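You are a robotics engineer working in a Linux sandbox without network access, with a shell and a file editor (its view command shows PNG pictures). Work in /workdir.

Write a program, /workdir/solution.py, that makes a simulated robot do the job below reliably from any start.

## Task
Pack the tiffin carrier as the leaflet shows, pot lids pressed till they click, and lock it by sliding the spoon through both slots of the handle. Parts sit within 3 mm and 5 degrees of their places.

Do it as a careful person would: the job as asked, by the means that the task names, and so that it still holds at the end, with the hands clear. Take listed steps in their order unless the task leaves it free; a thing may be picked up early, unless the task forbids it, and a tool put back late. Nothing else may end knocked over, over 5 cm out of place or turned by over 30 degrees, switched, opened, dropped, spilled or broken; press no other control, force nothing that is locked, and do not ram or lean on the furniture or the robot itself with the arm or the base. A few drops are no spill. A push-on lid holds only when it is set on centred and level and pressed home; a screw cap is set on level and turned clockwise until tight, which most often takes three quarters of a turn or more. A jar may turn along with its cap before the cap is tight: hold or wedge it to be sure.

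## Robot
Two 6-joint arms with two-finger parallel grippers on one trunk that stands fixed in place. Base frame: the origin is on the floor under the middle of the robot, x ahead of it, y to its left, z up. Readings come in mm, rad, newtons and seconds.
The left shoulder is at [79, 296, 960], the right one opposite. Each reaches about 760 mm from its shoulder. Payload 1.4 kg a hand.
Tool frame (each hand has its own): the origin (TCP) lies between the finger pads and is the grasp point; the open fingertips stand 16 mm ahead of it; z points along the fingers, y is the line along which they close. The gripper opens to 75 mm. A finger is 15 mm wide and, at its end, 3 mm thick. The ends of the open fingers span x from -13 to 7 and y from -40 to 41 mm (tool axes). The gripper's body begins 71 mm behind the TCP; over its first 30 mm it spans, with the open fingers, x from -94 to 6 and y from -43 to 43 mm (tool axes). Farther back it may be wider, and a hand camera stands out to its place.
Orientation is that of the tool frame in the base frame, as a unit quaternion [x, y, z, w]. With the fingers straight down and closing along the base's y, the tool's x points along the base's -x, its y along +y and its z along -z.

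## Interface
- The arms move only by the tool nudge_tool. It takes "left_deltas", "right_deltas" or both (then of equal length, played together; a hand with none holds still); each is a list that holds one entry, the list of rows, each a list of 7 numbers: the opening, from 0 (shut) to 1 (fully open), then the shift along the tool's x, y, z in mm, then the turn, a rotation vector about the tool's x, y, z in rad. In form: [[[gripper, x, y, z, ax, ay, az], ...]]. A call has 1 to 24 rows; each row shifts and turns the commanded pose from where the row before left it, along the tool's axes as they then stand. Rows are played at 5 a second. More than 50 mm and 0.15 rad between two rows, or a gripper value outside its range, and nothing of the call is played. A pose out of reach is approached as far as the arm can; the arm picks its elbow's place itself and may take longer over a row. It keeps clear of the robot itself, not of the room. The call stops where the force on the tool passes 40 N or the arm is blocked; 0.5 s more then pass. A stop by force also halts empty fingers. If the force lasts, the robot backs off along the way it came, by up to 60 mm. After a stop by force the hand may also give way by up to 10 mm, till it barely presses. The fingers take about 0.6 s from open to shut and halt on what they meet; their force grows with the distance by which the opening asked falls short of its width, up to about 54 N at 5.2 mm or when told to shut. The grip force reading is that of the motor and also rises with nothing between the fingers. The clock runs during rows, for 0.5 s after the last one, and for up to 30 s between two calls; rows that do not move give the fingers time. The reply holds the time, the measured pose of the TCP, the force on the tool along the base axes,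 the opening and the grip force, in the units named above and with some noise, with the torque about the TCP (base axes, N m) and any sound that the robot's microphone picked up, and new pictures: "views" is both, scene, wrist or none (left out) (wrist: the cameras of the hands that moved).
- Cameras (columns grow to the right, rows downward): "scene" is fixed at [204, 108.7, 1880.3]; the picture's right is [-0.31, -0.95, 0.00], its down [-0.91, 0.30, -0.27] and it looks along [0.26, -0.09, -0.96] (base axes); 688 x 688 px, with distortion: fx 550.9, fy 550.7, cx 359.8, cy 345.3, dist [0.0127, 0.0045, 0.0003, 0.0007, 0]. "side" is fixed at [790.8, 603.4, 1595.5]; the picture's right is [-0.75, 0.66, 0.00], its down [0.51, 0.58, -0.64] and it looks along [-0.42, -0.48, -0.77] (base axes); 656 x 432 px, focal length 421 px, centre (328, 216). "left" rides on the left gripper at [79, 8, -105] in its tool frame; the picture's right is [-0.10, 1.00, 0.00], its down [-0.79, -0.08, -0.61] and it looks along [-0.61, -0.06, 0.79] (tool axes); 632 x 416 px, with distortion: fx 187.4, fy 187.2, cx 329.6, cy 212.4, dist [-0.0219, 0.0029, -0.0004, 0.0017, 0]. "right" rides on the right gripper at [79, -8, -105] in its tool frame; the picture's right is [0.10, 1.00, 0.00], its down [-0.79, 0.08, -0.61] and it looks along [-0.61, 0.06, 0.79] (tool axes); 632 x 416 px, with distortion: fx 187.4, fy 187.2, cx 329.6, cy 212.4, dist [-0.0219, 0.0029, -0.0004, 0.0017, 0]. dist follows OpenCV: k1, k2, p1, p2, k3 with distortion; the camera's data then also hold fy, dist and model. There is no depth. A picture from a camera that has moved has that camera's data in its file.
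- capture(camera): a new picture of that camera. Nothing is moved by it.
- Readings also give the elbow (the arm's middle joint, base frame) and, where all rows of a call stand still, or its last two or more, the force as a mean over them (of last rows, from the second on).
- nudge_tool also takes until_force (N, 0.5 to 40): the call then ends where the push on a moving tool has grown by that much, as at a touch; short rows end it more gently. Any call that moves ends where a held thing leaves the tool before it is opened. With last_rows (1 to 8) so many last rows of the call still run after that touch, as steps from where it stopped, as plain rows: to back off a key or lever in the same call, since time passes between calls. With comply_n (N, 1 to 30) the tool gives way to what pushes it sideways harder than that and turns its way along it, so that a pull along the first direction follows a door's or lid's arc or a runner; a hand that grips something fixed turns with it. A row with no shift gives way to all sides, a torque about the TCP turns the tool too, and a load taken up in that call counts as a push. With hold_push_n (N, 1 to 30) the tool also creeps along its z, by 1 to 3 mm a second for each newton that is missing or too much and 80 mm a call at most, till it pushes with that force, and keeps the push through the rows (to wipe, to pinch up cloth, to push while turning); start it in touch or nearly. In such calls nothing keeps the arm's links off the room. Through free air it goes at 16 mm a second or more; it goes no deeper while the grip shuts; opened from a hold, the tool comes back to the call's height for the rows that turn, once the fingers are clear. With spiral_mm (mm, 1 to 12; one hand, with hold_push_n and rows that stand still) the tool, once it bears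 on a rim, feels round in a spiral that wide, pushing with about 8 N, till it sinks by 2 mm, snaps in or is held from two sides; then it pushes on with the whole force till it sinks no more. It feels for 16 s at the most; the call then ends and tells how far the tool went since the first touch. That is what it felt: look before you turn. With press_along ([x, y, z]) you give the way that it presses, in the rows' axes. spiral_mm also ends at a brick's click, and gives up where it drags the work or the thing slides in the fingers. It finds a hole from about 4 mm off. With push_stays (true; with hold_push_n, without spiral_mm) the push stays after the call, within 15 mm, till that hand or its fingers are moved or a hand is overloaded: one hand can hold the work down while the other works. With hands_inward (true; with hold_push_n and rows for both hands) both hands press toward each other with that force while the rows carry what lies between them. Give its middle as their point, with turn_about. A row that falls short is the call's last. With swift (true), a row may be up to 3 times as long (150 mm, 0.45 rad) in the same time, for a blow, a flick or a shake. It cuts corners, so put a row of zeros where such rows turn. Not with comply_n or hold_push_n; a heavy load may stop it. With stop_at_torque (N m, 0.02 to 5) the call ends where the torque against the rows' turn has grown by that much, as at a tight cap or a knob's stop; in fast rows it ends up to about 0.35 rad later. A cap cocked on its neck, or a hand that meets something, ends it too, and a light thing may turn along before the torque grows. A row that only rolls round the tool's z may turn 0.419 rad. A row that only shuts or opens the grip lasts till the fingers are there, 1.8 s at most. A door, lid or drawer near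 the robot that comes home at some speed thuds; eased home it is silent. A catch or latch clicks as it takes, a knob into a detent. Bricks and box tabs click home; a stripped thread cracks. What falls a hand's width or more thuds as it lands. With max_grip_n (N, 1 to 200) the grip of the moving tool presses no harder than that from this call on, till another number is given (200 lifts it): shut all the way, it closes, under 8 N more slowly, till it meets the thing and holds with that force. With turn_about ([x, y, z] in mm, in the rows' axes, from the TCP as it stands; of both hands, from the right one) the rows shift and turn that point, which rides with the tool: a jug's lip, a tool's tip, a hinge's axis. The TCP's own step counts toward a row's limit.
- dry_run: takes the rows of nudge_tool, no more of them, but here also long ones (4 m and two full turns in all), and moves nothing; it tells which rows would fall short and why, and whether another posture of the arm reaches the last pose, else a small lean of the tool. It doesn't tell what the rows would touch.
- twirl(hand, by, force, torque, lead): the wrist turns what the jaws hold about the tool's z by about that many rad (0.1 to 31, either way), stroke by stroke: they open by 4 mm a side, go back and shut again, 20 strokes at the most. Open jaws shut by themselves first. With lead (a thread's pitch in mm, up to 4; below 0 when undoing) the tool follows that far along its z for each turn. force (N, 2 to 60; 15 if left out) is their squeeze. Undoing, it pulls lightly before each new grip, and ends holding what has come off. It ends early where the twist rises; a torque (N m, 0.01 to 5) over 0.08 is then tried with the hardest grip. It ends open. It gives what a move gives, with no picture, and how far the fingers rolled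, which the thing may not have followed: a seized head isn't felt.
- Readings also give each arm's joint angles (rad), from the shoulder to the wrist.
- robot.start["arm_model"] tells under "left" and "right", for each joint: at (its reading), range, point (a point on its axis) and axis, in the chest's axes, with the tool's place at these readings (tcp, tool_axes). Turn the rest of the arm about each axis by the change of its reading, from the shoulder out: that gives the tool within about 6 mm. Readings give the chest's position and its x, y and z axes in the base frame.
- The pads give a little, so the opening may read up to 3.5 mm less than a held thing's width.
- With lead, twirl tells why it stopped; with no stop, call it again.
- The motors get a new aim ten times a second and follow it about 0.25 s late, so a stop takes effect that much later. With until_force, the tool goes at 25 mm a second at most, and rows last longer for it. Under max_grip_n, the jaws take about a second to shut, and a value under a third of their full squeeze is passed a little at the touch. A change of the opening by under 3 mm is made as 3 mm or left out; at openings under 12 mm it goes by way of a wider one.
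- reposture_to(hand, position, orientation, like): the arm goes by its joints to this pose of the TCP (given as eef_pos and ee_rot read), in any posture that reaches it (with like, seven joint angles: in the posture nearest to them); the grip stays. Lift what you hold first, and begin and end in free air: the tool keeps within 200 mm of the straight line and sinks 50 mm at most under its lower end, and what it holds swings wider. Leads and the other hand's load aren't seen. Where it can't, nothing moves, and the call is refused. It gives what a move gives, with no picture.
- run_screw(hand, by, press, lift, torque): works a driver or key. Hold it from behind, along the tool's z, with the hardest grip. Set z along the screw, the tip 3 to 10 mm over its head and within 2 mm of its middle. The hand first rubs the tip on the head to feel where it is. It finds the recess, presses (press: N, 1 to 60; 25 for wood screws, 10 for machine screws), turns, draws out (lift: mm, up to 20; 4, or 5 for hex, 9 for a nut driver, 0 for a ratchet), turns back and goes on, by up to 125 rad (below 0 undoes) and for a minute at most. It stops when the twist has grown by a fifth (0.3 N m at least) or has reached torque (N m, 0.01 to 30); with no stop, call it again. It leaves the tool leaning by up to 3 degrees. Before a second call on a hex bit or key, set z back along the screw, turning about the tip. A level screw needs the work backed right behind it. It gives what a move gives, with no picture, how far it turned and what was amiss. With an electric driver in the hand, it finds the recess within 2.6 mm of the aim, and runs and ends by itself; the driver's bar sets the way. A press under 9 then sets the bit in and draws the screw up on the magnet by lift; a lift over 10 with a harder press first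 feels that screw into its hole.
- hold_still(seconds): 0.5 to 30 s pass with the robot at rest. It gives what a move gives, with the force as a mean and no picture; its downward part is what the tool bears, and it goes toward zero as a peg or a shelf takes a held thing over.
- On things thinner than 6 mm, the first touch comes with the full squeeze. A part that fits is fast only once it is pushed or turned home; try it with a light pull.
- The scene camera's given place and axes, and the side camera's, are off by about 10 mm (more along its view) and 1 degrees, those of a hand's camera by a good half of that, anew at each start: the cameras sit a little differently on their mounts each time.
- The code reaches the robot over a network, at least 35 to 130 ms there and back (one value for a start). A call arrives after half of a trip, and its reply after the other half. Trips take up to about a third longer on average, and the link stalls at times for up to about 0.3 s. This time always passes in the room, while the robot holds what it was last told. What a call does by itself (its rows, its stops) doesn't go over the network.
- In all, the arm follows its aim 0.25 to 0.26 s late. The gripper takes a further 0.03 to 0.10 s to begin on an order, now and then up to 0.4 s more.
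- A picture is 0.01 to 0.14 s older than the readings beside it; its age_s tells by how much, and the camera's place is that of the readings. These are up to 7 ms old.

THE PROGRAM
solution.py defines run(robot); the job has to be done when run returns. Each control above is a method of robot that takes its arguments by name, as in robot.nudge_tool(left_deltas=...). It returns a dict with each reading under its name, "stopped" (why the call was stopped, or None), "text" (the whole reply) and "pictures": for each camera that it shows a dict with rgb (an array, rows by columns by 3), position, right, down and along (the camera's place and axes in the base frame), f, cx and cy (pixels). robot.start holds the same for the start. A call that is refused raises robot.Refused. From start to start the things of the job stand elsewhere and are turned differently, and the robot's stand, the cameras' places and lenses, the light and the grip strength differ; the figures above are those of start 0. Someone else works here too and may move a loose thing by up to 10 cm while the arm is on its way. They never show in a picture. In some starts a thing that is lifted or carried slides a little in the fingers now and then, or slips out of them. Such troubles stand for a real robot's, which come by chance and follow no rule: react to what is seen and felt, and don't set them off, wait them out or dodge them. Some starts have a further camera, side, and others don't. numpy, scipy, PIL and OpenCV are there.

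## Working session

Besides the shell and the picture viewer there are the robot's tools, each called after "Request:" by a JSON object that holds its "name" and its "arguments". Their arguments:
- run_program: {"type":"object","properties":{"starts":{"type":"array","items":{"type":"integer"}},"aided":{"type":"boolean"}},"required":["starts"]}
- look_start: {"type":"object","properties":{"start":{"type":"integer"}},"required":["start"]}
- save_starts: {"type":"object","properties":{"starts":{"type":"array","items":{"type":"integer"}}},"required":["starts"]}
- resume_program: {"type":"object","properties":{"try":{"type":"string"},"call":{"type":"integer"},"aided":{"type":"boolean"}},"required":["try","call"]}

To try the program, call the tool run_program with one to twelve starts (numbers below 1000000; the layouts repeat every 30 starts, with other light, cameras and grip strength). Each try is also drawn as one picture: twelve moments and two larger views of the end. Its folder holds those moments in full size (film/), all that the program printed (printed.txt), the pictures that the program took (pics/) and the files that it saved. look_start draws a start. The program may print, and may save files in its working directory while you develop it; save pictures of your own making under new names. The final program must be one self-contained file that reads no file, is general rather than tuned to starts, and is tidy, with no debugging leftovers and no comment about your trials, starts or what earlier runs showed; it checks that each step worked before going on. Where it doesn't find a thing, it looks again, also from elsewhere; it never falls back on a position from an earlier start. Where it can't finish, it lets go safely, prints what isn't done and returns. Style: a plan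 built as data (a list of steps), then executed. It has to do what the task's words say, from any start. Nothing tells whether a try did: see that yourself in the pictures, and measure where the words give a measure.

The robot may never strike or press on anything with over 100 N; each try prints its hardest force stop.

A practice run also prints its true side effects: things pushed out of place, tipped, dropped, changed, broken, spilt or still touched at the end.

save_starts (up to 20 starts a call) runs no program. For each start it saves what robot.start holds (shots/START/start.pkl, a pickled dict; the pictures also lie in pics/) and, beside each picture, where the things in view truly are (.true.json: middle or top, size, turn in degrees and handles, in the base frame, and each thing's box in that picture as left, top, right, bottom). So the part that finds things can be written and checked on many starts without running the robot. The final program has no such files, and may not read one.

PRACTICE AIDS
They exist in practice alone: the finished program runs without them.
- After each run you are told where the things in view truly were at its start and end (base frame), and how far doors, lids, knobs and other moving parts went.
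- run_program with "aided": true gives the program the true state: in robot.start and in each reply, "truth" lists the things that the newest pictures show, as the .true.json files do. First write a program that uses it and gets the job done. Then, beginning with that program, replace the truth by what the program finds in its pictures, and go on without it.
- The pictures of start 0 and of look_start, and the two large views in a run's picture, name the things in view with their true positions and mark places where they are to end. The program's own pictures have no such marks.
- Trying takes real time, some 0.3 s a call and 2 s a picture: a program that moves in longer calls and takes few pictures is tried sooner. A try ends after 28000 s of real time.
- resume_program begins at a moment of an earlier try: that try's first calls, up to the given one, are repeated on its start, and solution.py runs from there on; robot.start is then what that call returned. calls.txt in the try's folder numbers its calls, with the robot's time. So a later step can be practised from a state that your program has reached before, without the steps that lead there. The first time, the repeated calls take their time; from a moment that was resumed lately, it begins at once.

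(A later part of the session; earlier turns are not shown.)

```bash
cd /workdir && cat src/s7*.py && cat hooks.py
```

```text
# ---------------------------------------------------------------- the arms

class Setback(Exception):
    """A step did not go as planned. `lost` are the things that are not where they were taken to be."""

    def __init__(self, reason, lost=()):
        super().__init__(reason)
        self.lost = list(lost)


class Arm:
    """Moves one hand to true poses, making up for the arm's known errors and for its friction."""

    WIDEST, NEAR = 75.0, 3.5
    PLAY = doubt(0.6, 0.6, 0.15, 0.15)
    MOUNT = np.r_[3.3, 3.3, 8, np.radians([0.37] * 3)]

    def __init__(self, robot, belief, side):
        start = robot.start
        self.robot, self.belief, self.side, self.sign = robot, belief, side, 1 if side == "left" else -1
        self.linkage = Linkage(start["arm_model"][side], np.array(start["chest position"]))
        self.command, self.bias = self.reading_in(start), np.zeros(6)
        self.flange = Flange(belief, self.linkage, self.command)
        self.hand = Node(belief, self.flange, np.eye(4), self.PLAY)
        mount = inverse(self.command) @ Picture(start["pictures"][side]).pose
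        self.camera = Node(belief, self.hand, mount, self.MOUNT)
        self.fingers = Body(belief, "fingers", None, self.hand)
        self.gap, self.opening = start[side + "_finger_gap"], self.WIDEST
        self.force, self.load, self.sounds = np.zeros(3), None, []

    @property
    def pose(self):
        return self.hand.pose

    def reading_in(self, reply):
        return pose(reply[self.side + "_eef_pos"], Rotation.from_quat(reply[self.side + "_ee_rot"]).as_matrix())

    def read(self, reply):
        reading = self.reading_in(reply)
        distance, angle = apart(self.flange.reading, reading)
        keep = np.exp(-distance / 150 - angle / 30)
        self.hand.local = from_vector(keep * to_vector(self.hand.local))
        self.belief.loosen(self.hand, np.diag(self.PLAY) * np.sqrt(1 - keep ** 2), keep)
        self.flange.read(reading)
        self.gap = reply[self.side + "_finger_gap"]
        self.force = np.array(reply[self.side + "_wrist_force"], float)
        if reply.get("heard"):
            self.sounds.append(str(reply["heard"]))

    def room(self, targets):
        """How many degrees true poses of the tool leave to the arm's limits."""
        return self.linkage.room(targets @ inverse(self.flange.offset(self.linkage.error_modes(targets))))

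    def aim(self, target):
        """The command that brings the tool to a true pose."""
        reading = self.flange.reading_for(target @ inverse(self.hand.local))
        return moved(reading, self.bias[:3]) @ from_vector(np.r_[0, 0, 0, self.bias[3:]])

    def miss(self, target):
        """What the tool lacks to a true pose: a shift in the world's axes and a turn in its own."""
        return np.r_[target[:3, 3] - self.pose[:3, 3], to_vector(inverse(self.pose) @ target)[3:]]

    def play(self, commands, **options):
        """Runs through commanded poses. A stop by the robot is a setback."""
        for first in range(0, len(commands), 24):
            poses = [self.command, *commands[first:first + 24]]
            rows = [[self.opening / self.WIDEST, *to_vector(inverse(a) @ b).tolist()] for a, b in zip(poses, poses[1:])]
            reply = self.robot.nudge_tool(**{self.side + "_deltas": [rows]}, **options)
            self.command = poses[-1]
            self.read(reply)
            short = [key for key in reply if "out of reach" in key]
            if reply["stopped"] or short:
                self.command = self.aim(self.pose)
                raise Setback(f"the {self.side} arm was stopped: {reply['stopped'] or short[0]}")

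    def go(self, corners):
        """Moves through free air along straight lines, with a rest at each corner."""
        commands, start, step = [], self.pose, 32 if self.load else 45
        for corner in corners:
            for target in between(start, corner, step, step / 5.6):
                previous = commands[-1] if commands else self.command
                commands += list(between(previous, self.aim(target), 49, 8.4))
            commands, start = commands + commands[-1:], corner
        self.play(commands[:-1])
        self.bias += 0.5 * self.miss(corners[-1])

    def error(self, target, way=0 * Z):
        """How far the fingers and their load are from a pose; a miss along the way counts half."""
        points = np.r_[ring(25, 0), carry(self.load.local, self.load.shape.points[::8])] if self.load else ring(25, 0)
        misses = carry(target, points) - carry(self.pose, points)
        return np.sqrt(np.mean(dot(misses, misses) - 0.75 * (misses @ way) ** 2))

    def is_blocked(self, way):
        return (self.command - self.flange.reading)[:3, 3] @ way > 4 and -self.force @ way > 7

    def creep(self, target, tolerance, leg=50, give=np.inf):
        """Moves straight to a pose and corrects what friction leaves. Tells whether it got there.

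        It eases off where the force rises, or where something holds the hand back by more than `give`.
        """
        way = unit(self.miss(target)[:3]) * (np.linalg.norm(self.miss(target)[:3]) > 3)
        points, bias = list(between(self.pose, target, leg, 20)), self.bias.copy()
        for k, point in enumerate(points + [target] * 3):
            self.play(between(self.command, self.aim(point), 14, 4))
            if self.is_blocked(way) or np.linalg.norm((self.bias - bias + self.miss(point))[:3]) > give:
                error, self.bias = self.error(target), bias
                self.play(between(self.command, self.aim(self.pose), 14, 4))
                return error < self.NEAR
            self.bias += 0.7 * self.miss(point)
            if k >= len(points) - 1 and self.error(target, way) < tolerance:
                return True
        return self.error(target) < self.NEAR

    def press_down(self):
        """Presses a little harder each time till something clicks, and eases off. Tells whether it clicked."""
        def clicked():
            return any(word in sound for sound in self.sounds for word in ("snap", "click"))

        start = self.command
        for depth in np.arange(6, 20, 2.5):
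            if clicked() or self.force[2] > 25:
                break
            self.play([moved(start, -depth * Z)])
        self.play([moved(start, -2 * Z)])
        return clicked()

    def set_gap(self, opening, force=200):
        self.opening = float(min(opening, self.WIDEST))
        self.play([self.command] * (1 if opening else 2), max_grip_n=force)

    def hulls(self):
        """The convex pieces of the gripper that its camera sees."""
        pieces = [cuts[k:k + 2].reshape(-1, 3) for cuts in finger_cuts(self.gap) for k in range(len(cuts) - 1)]
        return [carry(self.pose, corners) for corners in pieces + [PALM, MOTOR]]

    def viewpoint(self, place, farthest):
        """A pose above all things from which the camera sees a place on the table."""
        way = (place - self.linkage.base)[:2]
        distance = np.clip(np.linalg.norm(way) - 80, 220, farthest)
        heading = np.degrees(np.arctan2(way[1], way[0]))
        return pose((*(self.linkage.base[:2] + distance * unit(way)), TABLE_HEIGHT + 250)) @ pointing(heading, distance / 10 - 20)

    def parking(self):
        return self.viewpoint(self.linkage.base + [80, 200 * self.sign, 0], 220)


# ---------------------------------------------------------------- the table and what stands on it

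TABLE_HEIGHT = 759.0
WITHIN_REACH = (200, -660), (780, 660)

# The things, in the order in which they are sought, and how many there are of each.
THINGS = [("leaflet", leaflet_shape(), 1), ("pot lid", pot_lid_shape(), 3), ("spoon", spoon_shape(), 1),
          ("carrier lid", lid_shape(), 1), ("red tin", tin_shape("red"), 1), ("green tin", tin_shape("green"), 1),
          ("yellow tin", tin_shape("yellow"), 1), ("frame", frame_shape(), 1),
          ("pot", pot_shape(), 3), ("white laddoo", laddoo_shape("white"), 2), ("roll", roll_shape(), 3),
          ("orange laddoo", laddoo_shape("orange"), 2), ("handle", handle_shape(), 1), ("divider", divider_shape(), 1)]


class World:
    """All that the program knows of the things, the hands and the cameras."""

    def __init__(self, robot):
        self.robot, self.belief = robot, Belief()
        self.arms = [Arm(robot, self.belief, side) for side in ("left", "right")]
        self.bodies = [Body(self.belief, name, shape) for name, shape, count in THINGS for _ in range(count)]
        self.scene = Node(self.belief, None, Picture(robot.start["pictures"]["scene"]).pose,
                          np.r_[10, 10, 20, np.radians([1, 1, 1])])

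    def __getitem__(self, name):
        return next(body for body in self.bodies if body.name == name)

    def solids(self, without=None):
        return [solid for body in self.bodies if not body.rides_on(without) for solid in body.solids()]

    def fit(self, body):
        """How well the last picture showed a body, with what rides on it, where it is taken to be."""
        riders = [other for other in self.bodies if other.rides_on(body)]
        return sum(other.seen * other.support for other in riders) / max(sum(other.seen for other in riders), 40)

    def take_picture(self, arm=None):
        name = arm.side if arm else "scene"
        picture = Picture(self.robot.capture(camera=name)["pictures"][name])
        picture.pose = (arm.camera if arm else self.scene).pose
        picture.block_out(arm.hulls() if arm else [])
        return picture

    def sight(self, picture, arm=None):
        """Corrects all estimates by a picture of an arm's camera, or of the scene camera."""
        if arm is None:
            return Sighting(self.belief, picture, self.scene, self.bodies).run([self.bodies])
        arm.fingers.shape = gripper_shape(arm.gap, arm.sign)
        standing = [body for body in self.bodies if body is not arm.load]
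        return Sighting(self.belief, picture, arm.camera, self.bodies, arm.fingers).run([[arm.fingers], standing])

    def look(self, arm):
        picture = self.take_picture(arm)
        self.sight(picture, arm)
        return picture

    def locate(self, sought, pictures):
        """Puts things where the pictures show them best on the table, clear of all the others."""
        search = Search(pictures, *WITHIN_REACH, TABLE_HEIGHT)
        known = [body for body in self.bodies if body not in sought and body.parent is None]

        def is_free(places):
            solids = [solid for other in self.bodies if any(map(other.rides_on, known)) for solid in other.solids()]
            raised = places + 10 * Z
            free = np.any([p.shows(raised) & ~hidden_by(solids, p.pose[:3, 3], raised) for p in pictures], axis=0)
            for other in known:
                local = carry(inverse(other.pose), places)
                free &= np.hypot(local[:, 0], local[:, 1]) > other.shape.radius + body.shape.radius
                free &= (local[:, 0] < 100) | (other.name != "leaflet")
            return free

        for body in sorted(sought, key=self.bodies.index):
            frame = search.best(body.shape, is_free)
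            if frame is None:
                raise Setback(f"the {body.name} is nowhere to be seen", sought)
            body.settle(None, frame, doubt(4, 0.3, 0.3, 4) if tilt_of(frame) < 1 else doubt(4, 4, 6, 0))
            known.append(body)

    def tell_tins_apart(self, tins, pictures):
        """The tins differ in the colour of their bands."""
        solids = self.solids()

        def votes(colour, tin):
            spots = carry(tin.pose, TIN_BAND)
            return sum(picture.likeness(colour, picture.project(spots))
                       @ (picture.shows(spots) & ~hidden_by(solids, picture.pose[:3, 3], spots)) for picture in pictures)

        order = max(permutations(tins), key=lambda order: sum(votes(a.name.split()[0], b) for a, b in zip(tins, order)))
        for tin, frame in zip(tins, [tin.pose for tin in order]):
            tin.local = frame

    def find_heading(self, body, pictures):
        """Turns a nearly round body to where its lugs, rings or straps show best."""
        def fit(frame, picture):
            eye = carry(inverse(frame), picture.pose[:3, 3])
            points, spans = body.shape.outline(eye)
            shown = picture.shows(carry(frame, points)) & ~hidden_by(body.shape.solids, eye, points)
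            pixels, ahead = (picture.project(carry(frame, p[shown])) for p in (points, points + spans))
            tangents = ahead - pixels
            return picture.edge_score(pixels, tangents[:, ::-1] * [1, -1], 1) @ np.minimum(np.linalg.norm(tangents, axis=1), 4)

        turns = headings(3, 360 / len(body.shape.turns))
        best = max(turns, key=lambda way: sum(fit(body.pose @ way, picture) for picture in pictures))
        if abs(yaw_of(best)) > 4:
            body.settle(body.parent, body.pose @ best, doubt(2, 0.3, 0.3, 2))
        return abs(yaw_of(best))

    def glance(self, arm, place, farthest):
        """A parked hand goes out to look at a place, and comes back."""
        arm.go([arm.viewpoint(place, farthest)])
        picture = self.look(arm)
        arm.go([arm.parking()])
        return picture

    def survey(self, sought):
        """With the arms parked, finds things in the scene's picture and has the hands' cameras bear that out."""
        pictures, doubtful = [self.take_picture()], sought
        laden = {body.parent for body in self.bodies}
        for farthest in (300, 470, 400, 470, 350) if sought else ():
            for body in laden.intersection(doubtful):
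                body.loosen(doubt(15, 0.3, 0.3, 8))
            self.locate([body for body in doubtful if body not in laden], pictures)
            self.sight(pictures[0])
            for arm in self.arms:
                own = [body.pose[:3, 3] for body in doubtful if arm.sign * body.pose[1, 3] >= 0]
                if own:
                    pictures.append(self.glance(arm, np.mean(own, 0) if farthest == 300 else own[0], farthest))
                    doubtful = [body for body in doubtful if not body.shows_well()]
            if not doubtful:
                break
        self.tell_tins_apart([body for body in sought if body.name.endswith("tin")], pictures)
        for body in sought:
            if body.name.endswith(("tin", "frame")) and body not in laden:
                self.find_heading(body, pictures)




# ================= DEV HOOKS =================
import pickle, time, base64, zlib, traceback, os
np.set_printoptions(precision=1, suppress=True, linewidth=200)
_print = print
class G: T = {}; robot = None; calls = 0; looks = 0; f = None; t0 = time.time(); last = None; limit = 9999
def log(*a, loud=False):
    _print(*a, file=G.f, flush=True)
    if loud: _print(*a)
class Proxy:
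    start = property(lambda s: G.robot.start)
    def __getattr__(s, name):
        if name.startswith('__'): raise AttributeError(name)
        def call(**k):
            if G.calls > G.limit: raise Abort('too many calls')
            t = time.time(); r = getattr(G.robot, name)(**k); u = G.T.setdefault(name[:3], [0, 0]); G.dt = time.time() - t; u[0] += 1; u[1] += round(time.time() - t, 1); G.calls += 1; G.last = r
            if name == 'capture': G.data = r['pictures'][k['camera']]
            return r
        return call
import sys, types
_m = sys.modules.get('core') if __name__ == 'core' else types.ModuleType('core')
for _k, _v in list(globals().items()):
    if isinstance(_v, type) and _v.__module__ == __name__: _v.__module__ = 'core'; setattr(_m, _k, _v)
sys.modules['core'] = _m
Body.__getstate__ = lambda b: {**b.__dict__, 'shape': b.shape if b.name == 'fingers' else None}
def _set(b, d):
    b.__dict__.update(d); b.shape = {n: s for n, s, _ in THINGS}.get(b.name, b.shape)
Body.__setstate__ = _set
def six(T): v = to_vector(T); return np.r_[v[:3], np.degrees(v[3:])]
def wrap(cls, name, after=None, before=None):
    f = getattr(cls, name)
    def g(*a, **k):
        if before: before(*a, **k)
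        try: r = f(*a, **k)
        except Setback as e:
            if after and name in ('play',): after('STOP ' + str(e), *a, **k)
            raise
        if after: after(r, *a, **k)
        return r
    setattr(cls, name, g)
BASEKEYS = ('stopped', 'text', 'time_s', 'pictures', 'chest')
TN = {'pot': 'chutney pot', 'roll': 'pitha roll', 'divider': 'cross divider', 'white laddoo': 'white coconut laddoo', 'handle': 'carrier handle', 'spoon': 'locking spoon'}
def true_of(b, truth=None):
    c = [t for t in truth or G.last.get('truth', ()) if t['name'] == TN.get(b.name, b.name)]
    if not c: return ''
    t = min(c, key=lambda t: np.linalg.norm(t['centre'] - b.pose[:3, 3])); return 'T[%d %d %d y%d t%d]' % (*t['centre'], t['yaw'], t['tilt'])
def v(a, n=1): return '[' + ' '.join(f'{x:.{n}f}' for x in a) + ']'
def a_play(r, arm, commands, **k):
    c = commands[-1]; rd = arm.flange.reading; L = G.last
    extra = {a: b for a, b in L.items() if not a.startswith(BASEKEYS + ('left_', 'right_', 'truth')) and 'allow' not in a}
    log(f'   c{G.calls} {arm.side[0]}{len(commands)} t{L["time_s"]:.1f} r{G.dt:.1f}', v(arm.pose[:3, 3]), 'lag', v(c[:3, 3] - rd[:3, 3]), '%.1f' % apart(c, rd)[1], 'F', v(arm.force, 0), f'g{arm.gap}/{L[arm.side + "_finger_force"]:.0f}', true_of(arm.load) if arm.load else '', r or '', extra or '', k or '')
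    if r: log(L['text'][:1500])
wrap(Arm, 'play', a_play)
def a_creep(r, arm, target, *a, **k): m = arm.miss(target); log('   creep ->', v(m[:3]), v(np.degrees(m[3:])), '' if r else 'SHORT')
wrap(Arm, 'creep', a_creep)
def b_sight(w, picture, arm=None):
    G.before = {b: b.local.copy() for b in w.bodies}; G.hb = arm.pose if arm else None; G.looks += 1
    if DUMP:
        rob = w.robot; pickle.dump((zlib.compress(pickle.dumps((w, arm))), G.data, G.last.get('truth')), open(f'L{G.looks:03d}.pkl', 'wb'))
def a_sight(r, w, picture, arm=None):
    txt = ''
    for b in w.bodies:
        d = six(inverse(G.before[b]) @ b.local)
        if b in G.focus or (b.seen > 100 and b.support < .25): txt += f' | {b.name} {b.seen:.0f} s{b.support:.2f} c{-1 if b.colour is None else b.colour:.1f} d{v(d)}'
    log(f'  LOOK {G.looks} c{G.calls}', arm.side[0] + ' hand%s fg%.2f' % (v(six(inverse(G.hb) @ arm.pose)), arm.fingers.support) if arm else 'scene', txt)
    if DUMP: pickle.dump((picture.pose, [(b.name, b.pose, b.seen, b.support) for b in w.bodies], arm and (arm.pose, arm.gap, arm.sign)), open(f'P{G.looks:03d}.pkl', 'wb'))
G.focus = ()
wrap(World, 'sight', a_sight, b_sight)
wrap(Job, 'watch', None, lambda job, arm, *b, **k: setattr(G, 'focus', b))
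wrap(World, 'locate', None, lambda w, s, p: log(' locate', [b.name for b in s] if len(s) < 9 else 'all', len(p)))
def describe(T):
    z = T[:3, 2]; y = T[:3, 1]; h = np.degrees(np.arctan2(-y[0], y[1])); zz = inverse(turn(Z, h))[:3, :3] @ z
    return 'h%.0f p%.0f r%.0f' % (h, np.degrees(np.arcsin(zz[0])), np.degrees(np.arcsin(y[2])))
G.quiet = False
def a_choose(way, job, step, *a, **k):
    if G.quiet: return
    log(f' WAY {step.name} {way.arm.side} cost {way.cost:.1f} drop {way.drop} from', way.part.pose[:3, 3], 'pick', describe(way.origin @ way.grip), 'put', describe(job.goal(step) @ way.put_turn @ way.grip), 'grip', way.grip[:3, 3])
wrap(Job, 'choose', a_choose)
def a_reh(r, job, place, limit): log(' REHEARSE', v(six(place)), '%.1f' % r, 'cpu %.0f' % time.process_time())
_reh = Job.rehearse
def rehearse(job, place, limit):
    G.quiet = True; r = _reh(job, place, limit); G.quiet = False; a_reh(r, job, place, limit); return r
Job.rehearse = rehearse
wrap(Job, 'misfit', lambda r, job, part, step: log('  MISFIT', part.name, v(r), v(six(inverse(job.goal(step)) @ part.pose))))
def print(*a, **k):
    if 'file' not in k: _print('!!', *a, file=G.f, flush=True)
    _print(*a, **k)
def tpose(t): return pose(t['centre']) @ turn(Z, t['yaw'])
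def report(job, step):
    F = job.frame.pose; txt = ''
    log('  FRAME', v(six(F)), *[f'| {b.name} {v(six(inverse(F) @ b.pose))} {true_of(b)}' for b in job.packed][-2:])
    truth = G.last.get('truth') or ()
    if step.action != 'pack' or not job.packed or not truth: return
    b = job.packed[-1]; ref = [t for t in truth if t['name'] == ('red tin' if step.name.startswith('pot') or step.name == 'green tin' else 'green tin')]
    mine = [t for t in truth if t['name'] == TN.get(b.name, b.name)]
    if mine and ref:
        t = min(mine, key=lambda t: np.linalg.norm(t['centre'] - b.pose[:3, 3])); R = pose(ref[0]['centre']) @ turn(Z, (ref[0]['yaw'] + 180) % 180 - 90)
        log('  TRUE', b.name, v(carry(inverse(R), t['centre'])), 'yaw %.0f tilt %.0f' % ((t['yaw'] - yaw_of(R)) % 180 - 90, t['tilt']), 'basetilt', ref[0]['tilt'], 'est', v(six(inverse(job.goal(step)) @ b.pose)), 'goal', v(step.place[:3, 3]))
class Abort(Exception): pass
def run(robot):
    G.robot = robot; G.f = open('log.txt', 'w'); first = 0
    key = round(robot.start['left_eef_pos'][0] + robot.start['right_eef_pos'][1], 1); steps = SUBSETS.get(key, SUBSETS[None])
    log('BEGIN', time.time(), key, steps)
    try:
        if STATE: job, first, G.calls, G.looks = pickle.loads(zlib.decompress(base64.b64decode(STATE)))
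        else: job = Job(Proxy())
        G.limit = G.calls + 150 + 32 * len([k for k in steps if k >= first])
        for k in [k for k in steps if k >= first]:
            open(f'S{k:02d}.bin', 'wb').write(zlib.compress(pickle.dumps((job, k, G.calls, G.looks))))
            log(f'STEP {k} {PLAN[k].name} call {G.calls} real {time.time() - G.t0:.0f} cpu {time.process_time():.0f}', {a: (b[0], round(b[1])) for a, b in G.T.items()})
            ok = job.do(PLAN[k]); report(job, PLAN[k])
            if not ok:
                log('FAILED', k, PLAN[k].name, loud=True); break
        open(f'S{k + 1:02d}.bin', 'wb').write(zlib.compress(pickle.dumps((job, k + 1, G.calls, G.looks))))
        job.finish(); log('DONE call', G.calls, loud=True)
    except Exception:
        log(traceback.format_exc()[-1500:]); print(traceback.format_exc().splitlines()[-1])
    log('END', G.calls, round(time.time() - G.t0), round(time.process_time()), G.T, (G.last or {}).get('time_s'), time.time())
```

```bash
cd /workdir && cat src/s5*.py && cat src/s2*.py
```

```text
# ---------------------------------------------------------------- where things truly are

def doubt(across, up, tilt, yaw):
    """Standard deviations of a pose, from mm and degrees."""
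    return np.r_[across, across, up, np.radians([tilt, tilt, yaw])]


class Belief:
    """The joint uncertainty of all estimated poses (a Kalman filter's covariance)."""

    def __init__(self):
        self.covariance = np.zeros((0, 0))
        self.nodes = []

    def enter(self, node, sizes):
        start = len(self.covariance)
        self.covariance = np.pad(self.covariance, (0, len(sizes)))
        self.nodes.append(node)
        node.slot = slice(start, start + len(sizes))
        self.loosen(node, np.diag(sizes))

    def loosen(self, node, motions, keep=1.0):
        """Keeps that share of a node's error and adds a fresh one, made of the motions in a matrix's columns."""
        self.covariance[node.slot] *= keep
        self.covariance[:, node.slot] *= keep
        self.covariance[node.slot, node.slot] += motions @ motions.T

    def correct(self, change):
        for node in self.nodes:
            node.correct(change[node.slot])

    def jacobian(self, node):
        """How a node twists in the world with each of the estimated numbers."""
        result = np.zeros((6, len(self.covariance)))
        while node is not None:
            result[:, node.slot] = node.twists()
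            node = node.parent
        return result


class Node:
    """A frame whose pose in its parent is estimated."""

    def __init__(self, belief, parent, local, sizes):
        self.parent, self.local = parent, local
        belief.enter(self, sizes)

    @property
    def pose(self):
        return self.local if self.parent is None else self.parent.pose @ self.local

    def twists(self):
        return adjoint(self.pose)

    def correct(self, change):
        self.local = self.local @ from_vector(change)

    def rides_on(self, other):
        return self is other or (self.parent is not None and self.parent.rides_on(other))


class Flange(Node):
    """Where an arm's tool stands, going by its reading and by the errors learned of that arm."""

    def __init__(self, belief, linkage, reading):
        self.linkage, self.errors = linkage, np.zeros(len(linkage.ERROR_SIZES))
        super().__init__(belief, None, reading, linkage.ERROR_SIZES)
        self.read(reading)

    def read(self, reading):
        self.reading, self.modes = reading, self.linkage.error_modes(reading)
        self.correct(0)

    def offset(self, modes):
        centre = pose(self.linkage.wrist)
        return centre @ from_vector(modes @ self.errors) @ inverse(centre)

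    def correct(self, change):
        self.errors = self.errors + change
        self.local = self.reading @ self.offset(self.modes)

    def twists(self):
        return adjoint(self.reading @ pose(self.linkage.wrist)) @ self.modes

    def reading_for(self, target):
        """The reading at which the tool truly stands at the target."""
        reading = target @ inverse(self.offset(self.modes))
        for _ in range(2):
            reading = target @ inverse(self.offset(self.linkage.error_modes(reading)))
        return reading


class Body(Node):
    """A node with a shape. After a look, `seen` is the length of its edges in view, `support` how well they fit."""

    def __init__(self, belief, name, shape, parent=None):
        super().__init__(belief, parent, np.eye(4), np.zeros(6))
        self.shape, self.seen, self.support, self.colour = shape, 0.0, 0.0, None
        self.belief, self.name = belief, name

    def loosen(self, sizes, keep=1.0):
        self.belief.loosen(self, np.diag(sizes * self.shape.shown), keep)

    def may_have_moved(self, factor):
        """Allows for what can happen to the body between two looks, times a factor."""
        if self.parent is None:
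            self.loosen(min(factor, max(3, self.shape.radius / 5)) * doubt(1.5, 0.1, 0.1, 1.5))
        elif isinstance(self.parent, Body):
            self.loosen(factor * doubt(0.3, 0.1, 0.1, 0.2))
        elif self.shape.globes:
            self.belief.loosen(self, factor * adjoint(inverse(self.local))[:, :3] * [0.7, 0.2, 0.7])
        else:
            in_the_jaws = adjoint(inverse(self.local)) * np.r_[1, 0.4, 1, np.radians([1, 2, 1])]
            self.belief.loosen(self, factor * self.shape.shown[:, None] * in_the_jaws)

    def settle(self, parent, frame, sizes):
        """Takes the body to be at that pose in the world, and to ride on the parent from now on."""
        self.parent, self.local = parent, frame if parent is None else inverse(parent.pose) @ frame
        self.loosen(sizes, keep=0)

    def shows_well(self):
        return self.seen > 40 and self.support > 0.28 and (self.colour is None or self.colour > 0.35)

    def is_missing(self):
        """Whether the last picture had a good view of a loose body's place and showed nothing of it there."""
        is_loose = self.parent is None and self.shape.radius > 0
        return is_loose and self.seen > 110 and self.support < 0.15 and (self.colour is None or self.colour < 0.3)

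    def solids(self):
        frame = self.pose
        return [solid.placed(frame) for solid in self.shape.solids]


class Sighting:
    """Brings the belief into line with the edges in one picture."""

    EDGE_WEIGHT = 0.35
    LEAST_SUPPORT = 0.22

    def __init__(self, belief, picture, camera, bodies, fingers=None):
        self.belief, self.picture, self.camera = belief, picture, camera
        self.bodies, self.fingers = bodies + [fingers] * (fingers is not None), fingers
        self.change = np.zeros(len(belief.covariance))
        self.random = np.random.default_rng(0)
        self.edges = {}

    def apply(self, change):
        self.belief.correct(change)
        self.change += change
        self.picture.pose = self.camera.pose

    def pick_edges(self):
        """Keeps, of each body, the edge points that the camera can see."""
        self.picture.pose = self.camera.pose
        eye = self.picture.pose[:3, 3]
        solids = [solid for body in self.bodies for solid in body.solids()]
        outlines = [body.shape.outline(carry(inverse(body.pose), eye)) for body in self.bodies]
        owner = np.concatenate([np.full(len(points), k) for k, (points, _) in enumerate(outlines)])
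        points = np.concatenate([carry(body.pose, points) for body, (points, _) in zip(self.bodies, outlines)])
        shown = self.picture.shows(points) | np.array([body is self.fingers for body in self.bodies])[owner]
        shown[shown] = ~hidden_by(solids, eye, points[shown])
        self.edges = {body: (points[shown[owner == k]], spans[shown[owner == k]])
                      for k, (body, (points, spans)) in enumerate(zip(self.bodies, outlines))
                      if shown[owner == k].sum() >= 6}
        return solids

    def linearise(self, body):
        """Pixels, normals and weights of a body's edge points, their flow, and the twist that drives it."""
        points, spans = self.edges[body]
        frame = body.pose
        points = carry(frame, points)
        flow = self.picture.flow(points)
        tangents = np.einsum("nij,nj->ni", flow[..., :3], spans @ frame[:3, :3].T)
        weights = np.minimum(np.linalg.norm(tangents, axis=1) / 3, 1)
        twist = self.belief.jacobian(body) - self.belief.jacobian(self.camera)
        return self.picture.project(points), unit(tangents[:, ::-1] * [1, -1]), weights, flow, twist

    def search(self, bodies, covariance):
        """Tries many poses of the bodies within their doubt and moves to the best. Returns the doubt left."""
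        parts = [self.linearise(body) for body in bodies if body in self.edges]
        if not parts:
            return covariance
        pixels, normals, weights = (np.concatenate([part[k] for part in parts]) for k in range(3))
        slopes = np.concatenate([flow @ twist for *_, flow, twist in parts])
        chosen = np.searchsorted(np.cumsum(weights), np.linspace(0.01, 0.999, 300) * weights.sum())
        pixels, normals, slopes = pixels[chosen], normals[chosen], slopes[chosen]
        flat = slopes.reshape(2 * len(chosen), -1)
        values, vectors = np.linalg.eigh(covariance)
        root = vectors * np.sqrt(np.maximum(values, 0))
        _, sizes, ways = np.linalg.svd(flat @ root, full_matrices=False)
        modes, sizes = root @ ways[:6].T, sizes[:6] / np.sqrt(len(chosen)) + 1e-6
        if sizes[0] < 0.7:
            return covariance
        moves, best, width = (flat @ modes).T, np.zeros((1, 6)), np.full(6, 1.4)
        for sigma in [s for s in (8, 4, 2) if s < sizes[0]] + [1, 1]:
            tries = best[self.random.integers(len(best), size=1500)] + self.random.normal(size=(1500, 6)) * width
            tries[:len(best)], tries[-1] = best, 0
            scores = self.picture.edge_score(pixels + (tries @ moves).reshape(len(tries), -1, 2), normals, sigma)
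            merit = scores.mean(1) - dot(tries, tries) * 0.15 / (weights.sum() + 10)
            best, width = tries[np.argsort(-merit)[:20]], np.minimum(0.7, 0.5 * sigma / sizes)
        self.apply(modes @ best[0])
        return covariance - (modes * (sizes ** 2 / (sizes ** 2 + 0.1))) @ modes.T

    def refine(self, bodies, sigmas):
        """Draws the bodies' edges to the nearest ones in the picture. Returns the covariance after that."""
        prior = posterior = self.belief.covariance
        bodies = [body for body in bodies if body in self.edges]
        for sigma in sigmas if bodies else ():
            information, pull = np.zeros_like(prior), np.zeros(len(prior))
            for body in bodies:
                pixels, normals, weights, flow, twist = self.linearise(body)
                offsets, clear = self.picture.edges_across(pixels, normals, int(2.5 * sigma + 1))
                near = clear * np.exp(-0.5 * (offsets / sigma) ** 2)
                total = near.sum(1)
                trust = weights * np.minimum(total, 1) * total / (total + 0.15)
                body.seen, body.support = 3 * weights.sum(), trust.sum() / weights.sum()
                slopes = np.einsum("ni,nij->nj", normals, flow)
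                trusted = slopes.T * trust * self.EDGE_WEIGHT
                information += twist.T @ (trusted @ slopes) @ twist
                pull += twist.T @ (trusted @ (dot(near, offsets) / np.maximum(total, 1e-9)))
            posterior = np.linalg.solve(np.eye(len(prior)) + prior @ information, prior)
            self.apply(posterior @ (pull + information @ self.change) - self.change)
        return (posterior + posterior.T) / 2

    def judge_colours(self, solids):
        for body in self.bodies:
            spots = carry(body.pose, body.shape.spots)
            spots = spots[self.picture.shows(spots) & ~hidden_by(solids, self.picture.pose[:3, 3], spots)]
            enough = len(spots) >= 3 and body.shape.colour != "steel"
            body.colour = self.picture.likeness(body.shape.colour, self.picture.project(spots)).mean() if enough else None

    def run(self, groups):
        """Each group of bodies is first searched for as one. Bodies that don't fit are left as they were."""
        for body in self.bodies:
            body.seen = body.support = 0.0
        left = self.belief.covariance
        self.pick_edges()
        for group in groups:
            left = self.search(group, left)
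        self.pick_edges()
        for body in sorted(self.edges, key=lambda body: -len(self.edges[body][0])):
            left = self.search([body], left)
        self.refine(self.bodies, (1.3, 1.0))
        solids = self.pick_edges()
        self.refine(self.bodies, (0.9, 0.7, 0.7))
        self.judge_colours(solids)
        fitting = [body for body in self.edges if body.support > self.LEAST_SUPPORT]
        if fitting:
            self.belief.covariance = self.refine(fitting, (0.7, 0.7, 0.7))
        else:
            self.apply(-self.change.copy())


# ---------------------------------------------------------------- the parts
# Each part's origin is the middle of its underside; y runs from strap to strap.

HALF_TURNS, ANY_TURN = headings(180), headings(10)
ROUND = dict(turns=ANY_TURN, shown=(1, 1, 1, 1, 1, 0))
ALONG_Y = turn(X, -90)
TIN_RADIUS, TIN_BORE, TIN_HEIGHT, TIN_FLOOR, TIN_PITCH = 66.0, 62.8, 56.0, 3.4, 50.0
FRAME_FLOOR, STRAP_INSIDE, STRAP_OUTSIDE, STRAP_TOP = 3.7, 67.6, 70.4, 210.7
TIN_BAND = ring(TIN_RADIUS, 23, 24)
SEATS = [turn(Z, angle) @ shift(34.0, 0, TIN_FLOOR) for angle in (0, 120, 240)]


def frame_shape():
    shape = Shape(60, headings(4, 180), HALF_TURNS)
    shape.circle(shift(z=7), 65.4)
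    shape.circle(shift(z=7), TIN_BORE)
    shape.tube(0, TIN_BORE, 0, FRAME_FLOOR)
    shape.tube(TIN_BORE, 65.4, 0, 7)
    for side in HALF_TURNS:
        for y in STRAP_INSIDE, STRAP_OUTSIDE:
            half = np.array([[13, y, 10], [13, y, 199], [8.3, y, STRAP_TOP]])
            shape.path(carry(side, np.r_[half, half[::-1] * [-1, 1, 1]]))
            shape.rectangle(side @ shift(0, y, 182.5) @ ALONG_Y, 7, 3.3)
        shape.box((-13, STRAP_INSIDE, 0), (13, STRAP_OUTSIDE, 200), side)
        shape.box((-9, STRAP_INSIDE, 200), (9, STRAP_OUTSIDE, STRAP_TOP), side)
    shape.paint("steel", np.r_[ring(8, FRAME_FLOOR), ring(52, FRAME_FLOOR)], ring(76, 4))
    return shape


def tin_shape(colour):
    shape = Shape(60, headings(6, 180), STILL if colour == "red" else HALF_TURNS)
    for radius, z in (TIN_RADIUS, TIN_HEIGHT), (TIN_BORE, TIN_HEIGHT), (TIN_RADIUS, 34.2), (TIN_RADIUS, 12.6):
        shape.circle(shift(z=z), radius)
    shape.rod((0, 0, 12), (0, 0, 54), TIN_RADIUS)
    shape.tube(TIN_BORE, TIN_RADIUS, 6, TIN_HEIGHT)
    shape.tube(0, 61, 0, TIN_FLOOR)
    shape.tube(58, 62, TIN_FLOOR, 7)
    for side in HALF_TURNS:
        for x, y, z in (17.4, 75.8, 50), (14.8, 73.2, 50), (17.4, 75.8, 40.2):
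            shape.path(carry(side, [(-x, 65, z), (-x, y, z), (x, y, z), (x, 65, z)]), spacing=1.8)
        shape.box((-17.5, 73.2, 40), (17.5, 76, 50), side)
        shape.box((-17.5, 65, 40), (-15, 76, 50), side)
        shape.box((15, 65, 40), (17.5, 76, 50), side)
    if colour == "red":
        for seat in SEATS:
            shape.circle(seat @ shift(z=3), 22.2)
    if colour == "yellow":
        for x in -51, -17, 17, 51:
            shape.box((x - 1.2, -28, TIN_FLOOR), (x + 1.2, 28, 10))
    shape.paint("steel", ring(64.5, TIN_HEIGHT), ring(73, TIN_HEIGHT))
    return shape


def pot_shape():
    shape = Shape(18, **ROUND)
    shape.circle(shift(z=35), 20)
    shape.circle(shift(z=35), 18)
    shape.rod((0, 0, 3), (0, 0, 34), 20)
    shape.tube(18.2, 20, 0, 35)
    shape.tube(0, 18.2, 0, 29.4)
    shape.paint("chutney", ring(9, 29.5), ring(27, 29.5))
    return shape


def pot_lid_shape():
    shape = Shape(20, **ROUND)
    shape.circle(shift(z=11.3), 22.7)
    shape.circle(shift(z=0.3), 22.7)
    shape.tube(0, 22.7, 0, 11)
    shape.paint("blue", ring(15, 11), ring(30, 8))
    return shape


def divider_shape():
    shape = Shape(30, headings(5, 90), headings(90))
    for angle in 45, -45:
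        blade = turn(Z, angle)
        shape.rectangle(blade @ shift(z=36), 60, 1.3)
        shape.box((-60, -1.3, 0), (60, 1.3, 36), blade)
        for x in -60, 60:
            shape.path(carry(blade, [(x, 0, 1), (x, 0, 35)]))
    return shape


def laddoo_shape(colour):
    shape = Shape(16, turns=ANY_TURN, shown=(1, 1, 1, 0, 0, 0))
    shape.globes.append((np.array([0, 0, 17.7]), np.array([19, 19, 17.7])))
    shape.tube(0, 0.7, 17.7, 17.7, padding=18)
    shape.paint(colour, ring(10, 32.5), ring(26, 17.7))
    return shape


def roll_shape():
    shape = Shape(9, headings(10, 180), HALF_TURNS, shown=(1, 1, 1, 1, 0, 1))
    shape.rod((0, -32, 10.3), (0, 32, 10.3), 10.5)
    for y in -35.5, 35.5:
        shape.circle(shift(0, y, 10.3) @ ALONG_Y, 9.5)
    shape.tube(0, 9.5, -35, 35, shift(z=10.3) @ ALONG_Y, padding=1)
    shape.paint("white", [(0, y, 20.8) for y in range(-28, 29, 7)], ring(1, 10.3) * [19, 50, 1])
    return shape


def lid_shape():
    shape = Shape(50, np.r_[STILL, headings(30) @ shift(z=21) @ turn(X, 21)], **ROUND)
    shape.circle(shift(z=8), TIN_RADIUS)
    shape.circle(shift(z=24), 14.2)
    shape.tube(0, TIN_RADIUS, 5.5, 8)
    shape.tube(0, 61, 0, 5.5)
    shape.tube(0, 14.2, 8, 24)
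    shape.paint("black", ring(8, 24), ring(35, 8))
    return shape


def handle_shape():
    shape = Shape(15, headings(6, 180), HALF_TURNS)
    shape.rod((0, -37, 70.3), (0, 37, 70.3), 8.5)
    shape.tube(0, 8.5, -38, 38, shift(z=70.3) @ ALONG_Y)
    for side in HALF_TURNS:
        shape.circle(side @ shift(0, 38, 70.3) @ ALONG_Y, 8.5)
        shape.rectangle(side @ shift(0, 69.3, 42.8), 17.3, 5.6)
        shape.rectangle(side @ shift(0, 75, 13.5) @ ALONG_Y, 8.5, 4.5)
        for x, y in product((-17.3, 17.3), (63.7, 74.9)):
            shape.path(carry(side, [(x, y, 1), (x, y, 42)]))
        shape.box((-17.3, 63.7, 0), (17.3, 74.9, 42.8), side)
        shape.box((-2.5, 38, 68), (2.5, 66, 73), side)
        shape.box((-2.5, 64, 43), (2.5, 71, 70), side)
    shape.paint("black", [(0, y, 78.8) for y in range(-32, 33, 8)], ring(1, 70.3) * [19, 58, 1])
    return shape


def spoon_shape():
    """Its origin lies under the middle of the shank, with the bowl toward -y."""
    shape = Shape(10, headings(3) @ shift(z=15.7))
    half = np.array([[5.1, -61, 2.5], [5.1, 101, 2.5], [0.5, 113, 2.5]])
    shape.path(np.r_[half, half[::-1] * [-1, 1, 1]])
    shape.circle(shift(0, -88.2, 4), 25.5, stretch=17 / 25.5)
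    shape.box((-5.1, -64, 0), (5.1, 104, 2.5))
    shape.box((-2, 104, 0), (2, 113, 2.5))
    for y in -80, -96:
        shape.tube(0, 16, -4, 3.5, shift(y=y))
    shape.paint("steel", [(0, y, 3.6) for y in range(-100, 100, 8)], ring(1, 2.5) * [25, 130, 1])
    return shape


def leaflet_shape():
    shape = Shape(0, headings(2, 60))
    sheet = shift(z=5) @ turn(Y, -60) @ shift(150.5)
    shape.rectangle(sheet, 150.5, 210.5, spacing=7)
    shape.box((-150.5, -210.5, -3), (150.5, 210.5, 0), sheet)
    shape.paint("white", carry(sheet, list(product((-147, -140), range(-200, 201, 50), [0]))))
    return shape


# ---------------------------------------------------------------- the gripper, in its tool frame

# Cuts through a finger: z, x of its back edge, its thickness. Its front edge is straight.
FINGER = np.array([[16, -3, 2.8], [14, -5, 3.1], [8, -11.7, 4.2], [0, -19.8, 5.5], [-10, -28.1, 7.2],
                   [-22, -38, 12], [-34, -51, 17], [-44, -68, 21], [-52, -94, 24.1], [-63, -94, 24.1]])
FINGER_FRONT = 7.0
PALM = np.array(list(product((-94, 8), (-46, 46), (-62, -88))), float)
MOTOR = np.array(list(product((-70, -15), (-29, 29), (-88, -130))), float)
CAMERA_BALLS = np.array([(x, 0, -120, 7) for x in range(-10, 81, 10)] + [(90, 0, -113, 27)], float)
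EXTREMITIES = np.r_[CAMERA_BALLS[-1:], [(-84, -35, -75, 14), (-84, 35, -75, 14), (0, 0, 0, 25)]]


def finger_cuts(gap):
    """The corners of the cuts through both fingers, as (finger, cut, corner, xyz)."""
    cuts = np.array([list(product((back, FINGER_FRONT), (gap / 2, gap / 2 + thickness), [z]))
                     for z, back, thickness in FINGER])
    return np.array([cuts, cuts * [1, -1, 1]])


@lru_cache
def gripper_balls(gap):
    """Points with radii that cover the fingers, the palm, the motor and the camera."""
    balls = []
    for z in np.r_[16:-28:-4, -28:-64:-7]:
        back, thickness = (np.interp(-z, -FINGER[:, 0], FINGER[:, column]) for column in (1, 2))
        x = FINGER_FRONT - 0.35 * thickness
        while True:
            radius = np.interp(x, (back, FINGER_FRONT), (min(thickness, 8), thickness)) / 2
            balls += [(max(x, back + 0.7 * radius), side * (gap / 2 + radius), z, radius) for side in (-1, 1)]
            if x < back + 0.7 * radius:
                break
            x -= radius + 2
    width = max(46, gap / 2 + 24) - 11
    balls += list(product(np.linspace(-83, -3, 7), np.linspace(-width, width, 6), [-75], [14]))
    balls += [(-84, 0, -96, 16)] + [(-44, 0, z, 30) for z in range(-100, -201, -20)]
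    return np.r_[np.array(balls, float), CAMERA_BALLS]


def gripper_shape(gap, side):
    """The edges of the fingers that their own camera sees. The two grippers mirror each other."""
    shape = Shape()
    front = np.c_[np.full(8, 6.9), FINGER[1:9, 2], FINGER[1:9, 0]]
    back = np.c_[FINGER[1:6, 1], (10.4 - FINGER[1:6, 0]) / 22.5, FINGER[1:6, 0]]
    edges = [(sign, edge) for sign in (1, -1) for edge in [front] + [back] * (gap > 40)]
    edges.append((1, np.array([[7.5, 5, -60.9], [7.5, 20, -60.9]])))
    if gap > 60:
        edges += [(1, np.array([[3, 24.15, -61.1], [-14, 24.15, -61.1]])),
                  (-1, np.array([[7.8, -8, -62.9], [7.8, -33, -62.9]])),
                  (-1, np.array([[4.6, -35.1, -64], [4.6, -35.1, -69]]))]
    for sign, edge in edges:
        shape.path((edge + [0, gap / 2, 0]) * [1, -sign * side, 1], spacing=2)
    return shape


def pinch(depth, pitch):
    """The tool's pose when its pads reach that deep below a level edge along x, centred on the origin."""
    cos, sin = np.cos(np.radians(pitch)), np.sin(np.radians(pitch))
    front = FINGER[0, 0] - (depth + min(sin, 0) * 10) / cos
    span = (26.8 - 0.92 * front) / (cos + 0.92 * sin)
    return pointing(0, pitch) @ shift(span / 2 * cos - FINGER_FRONT, 0, -front - span / 2 * sin)


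def nip(x, z, pitch):
    """The tool's pose when the spot (x, z) of its pads lies beside the origin."""
    return pointing(0, pitch) @ shift(-x, 0, -z)
```

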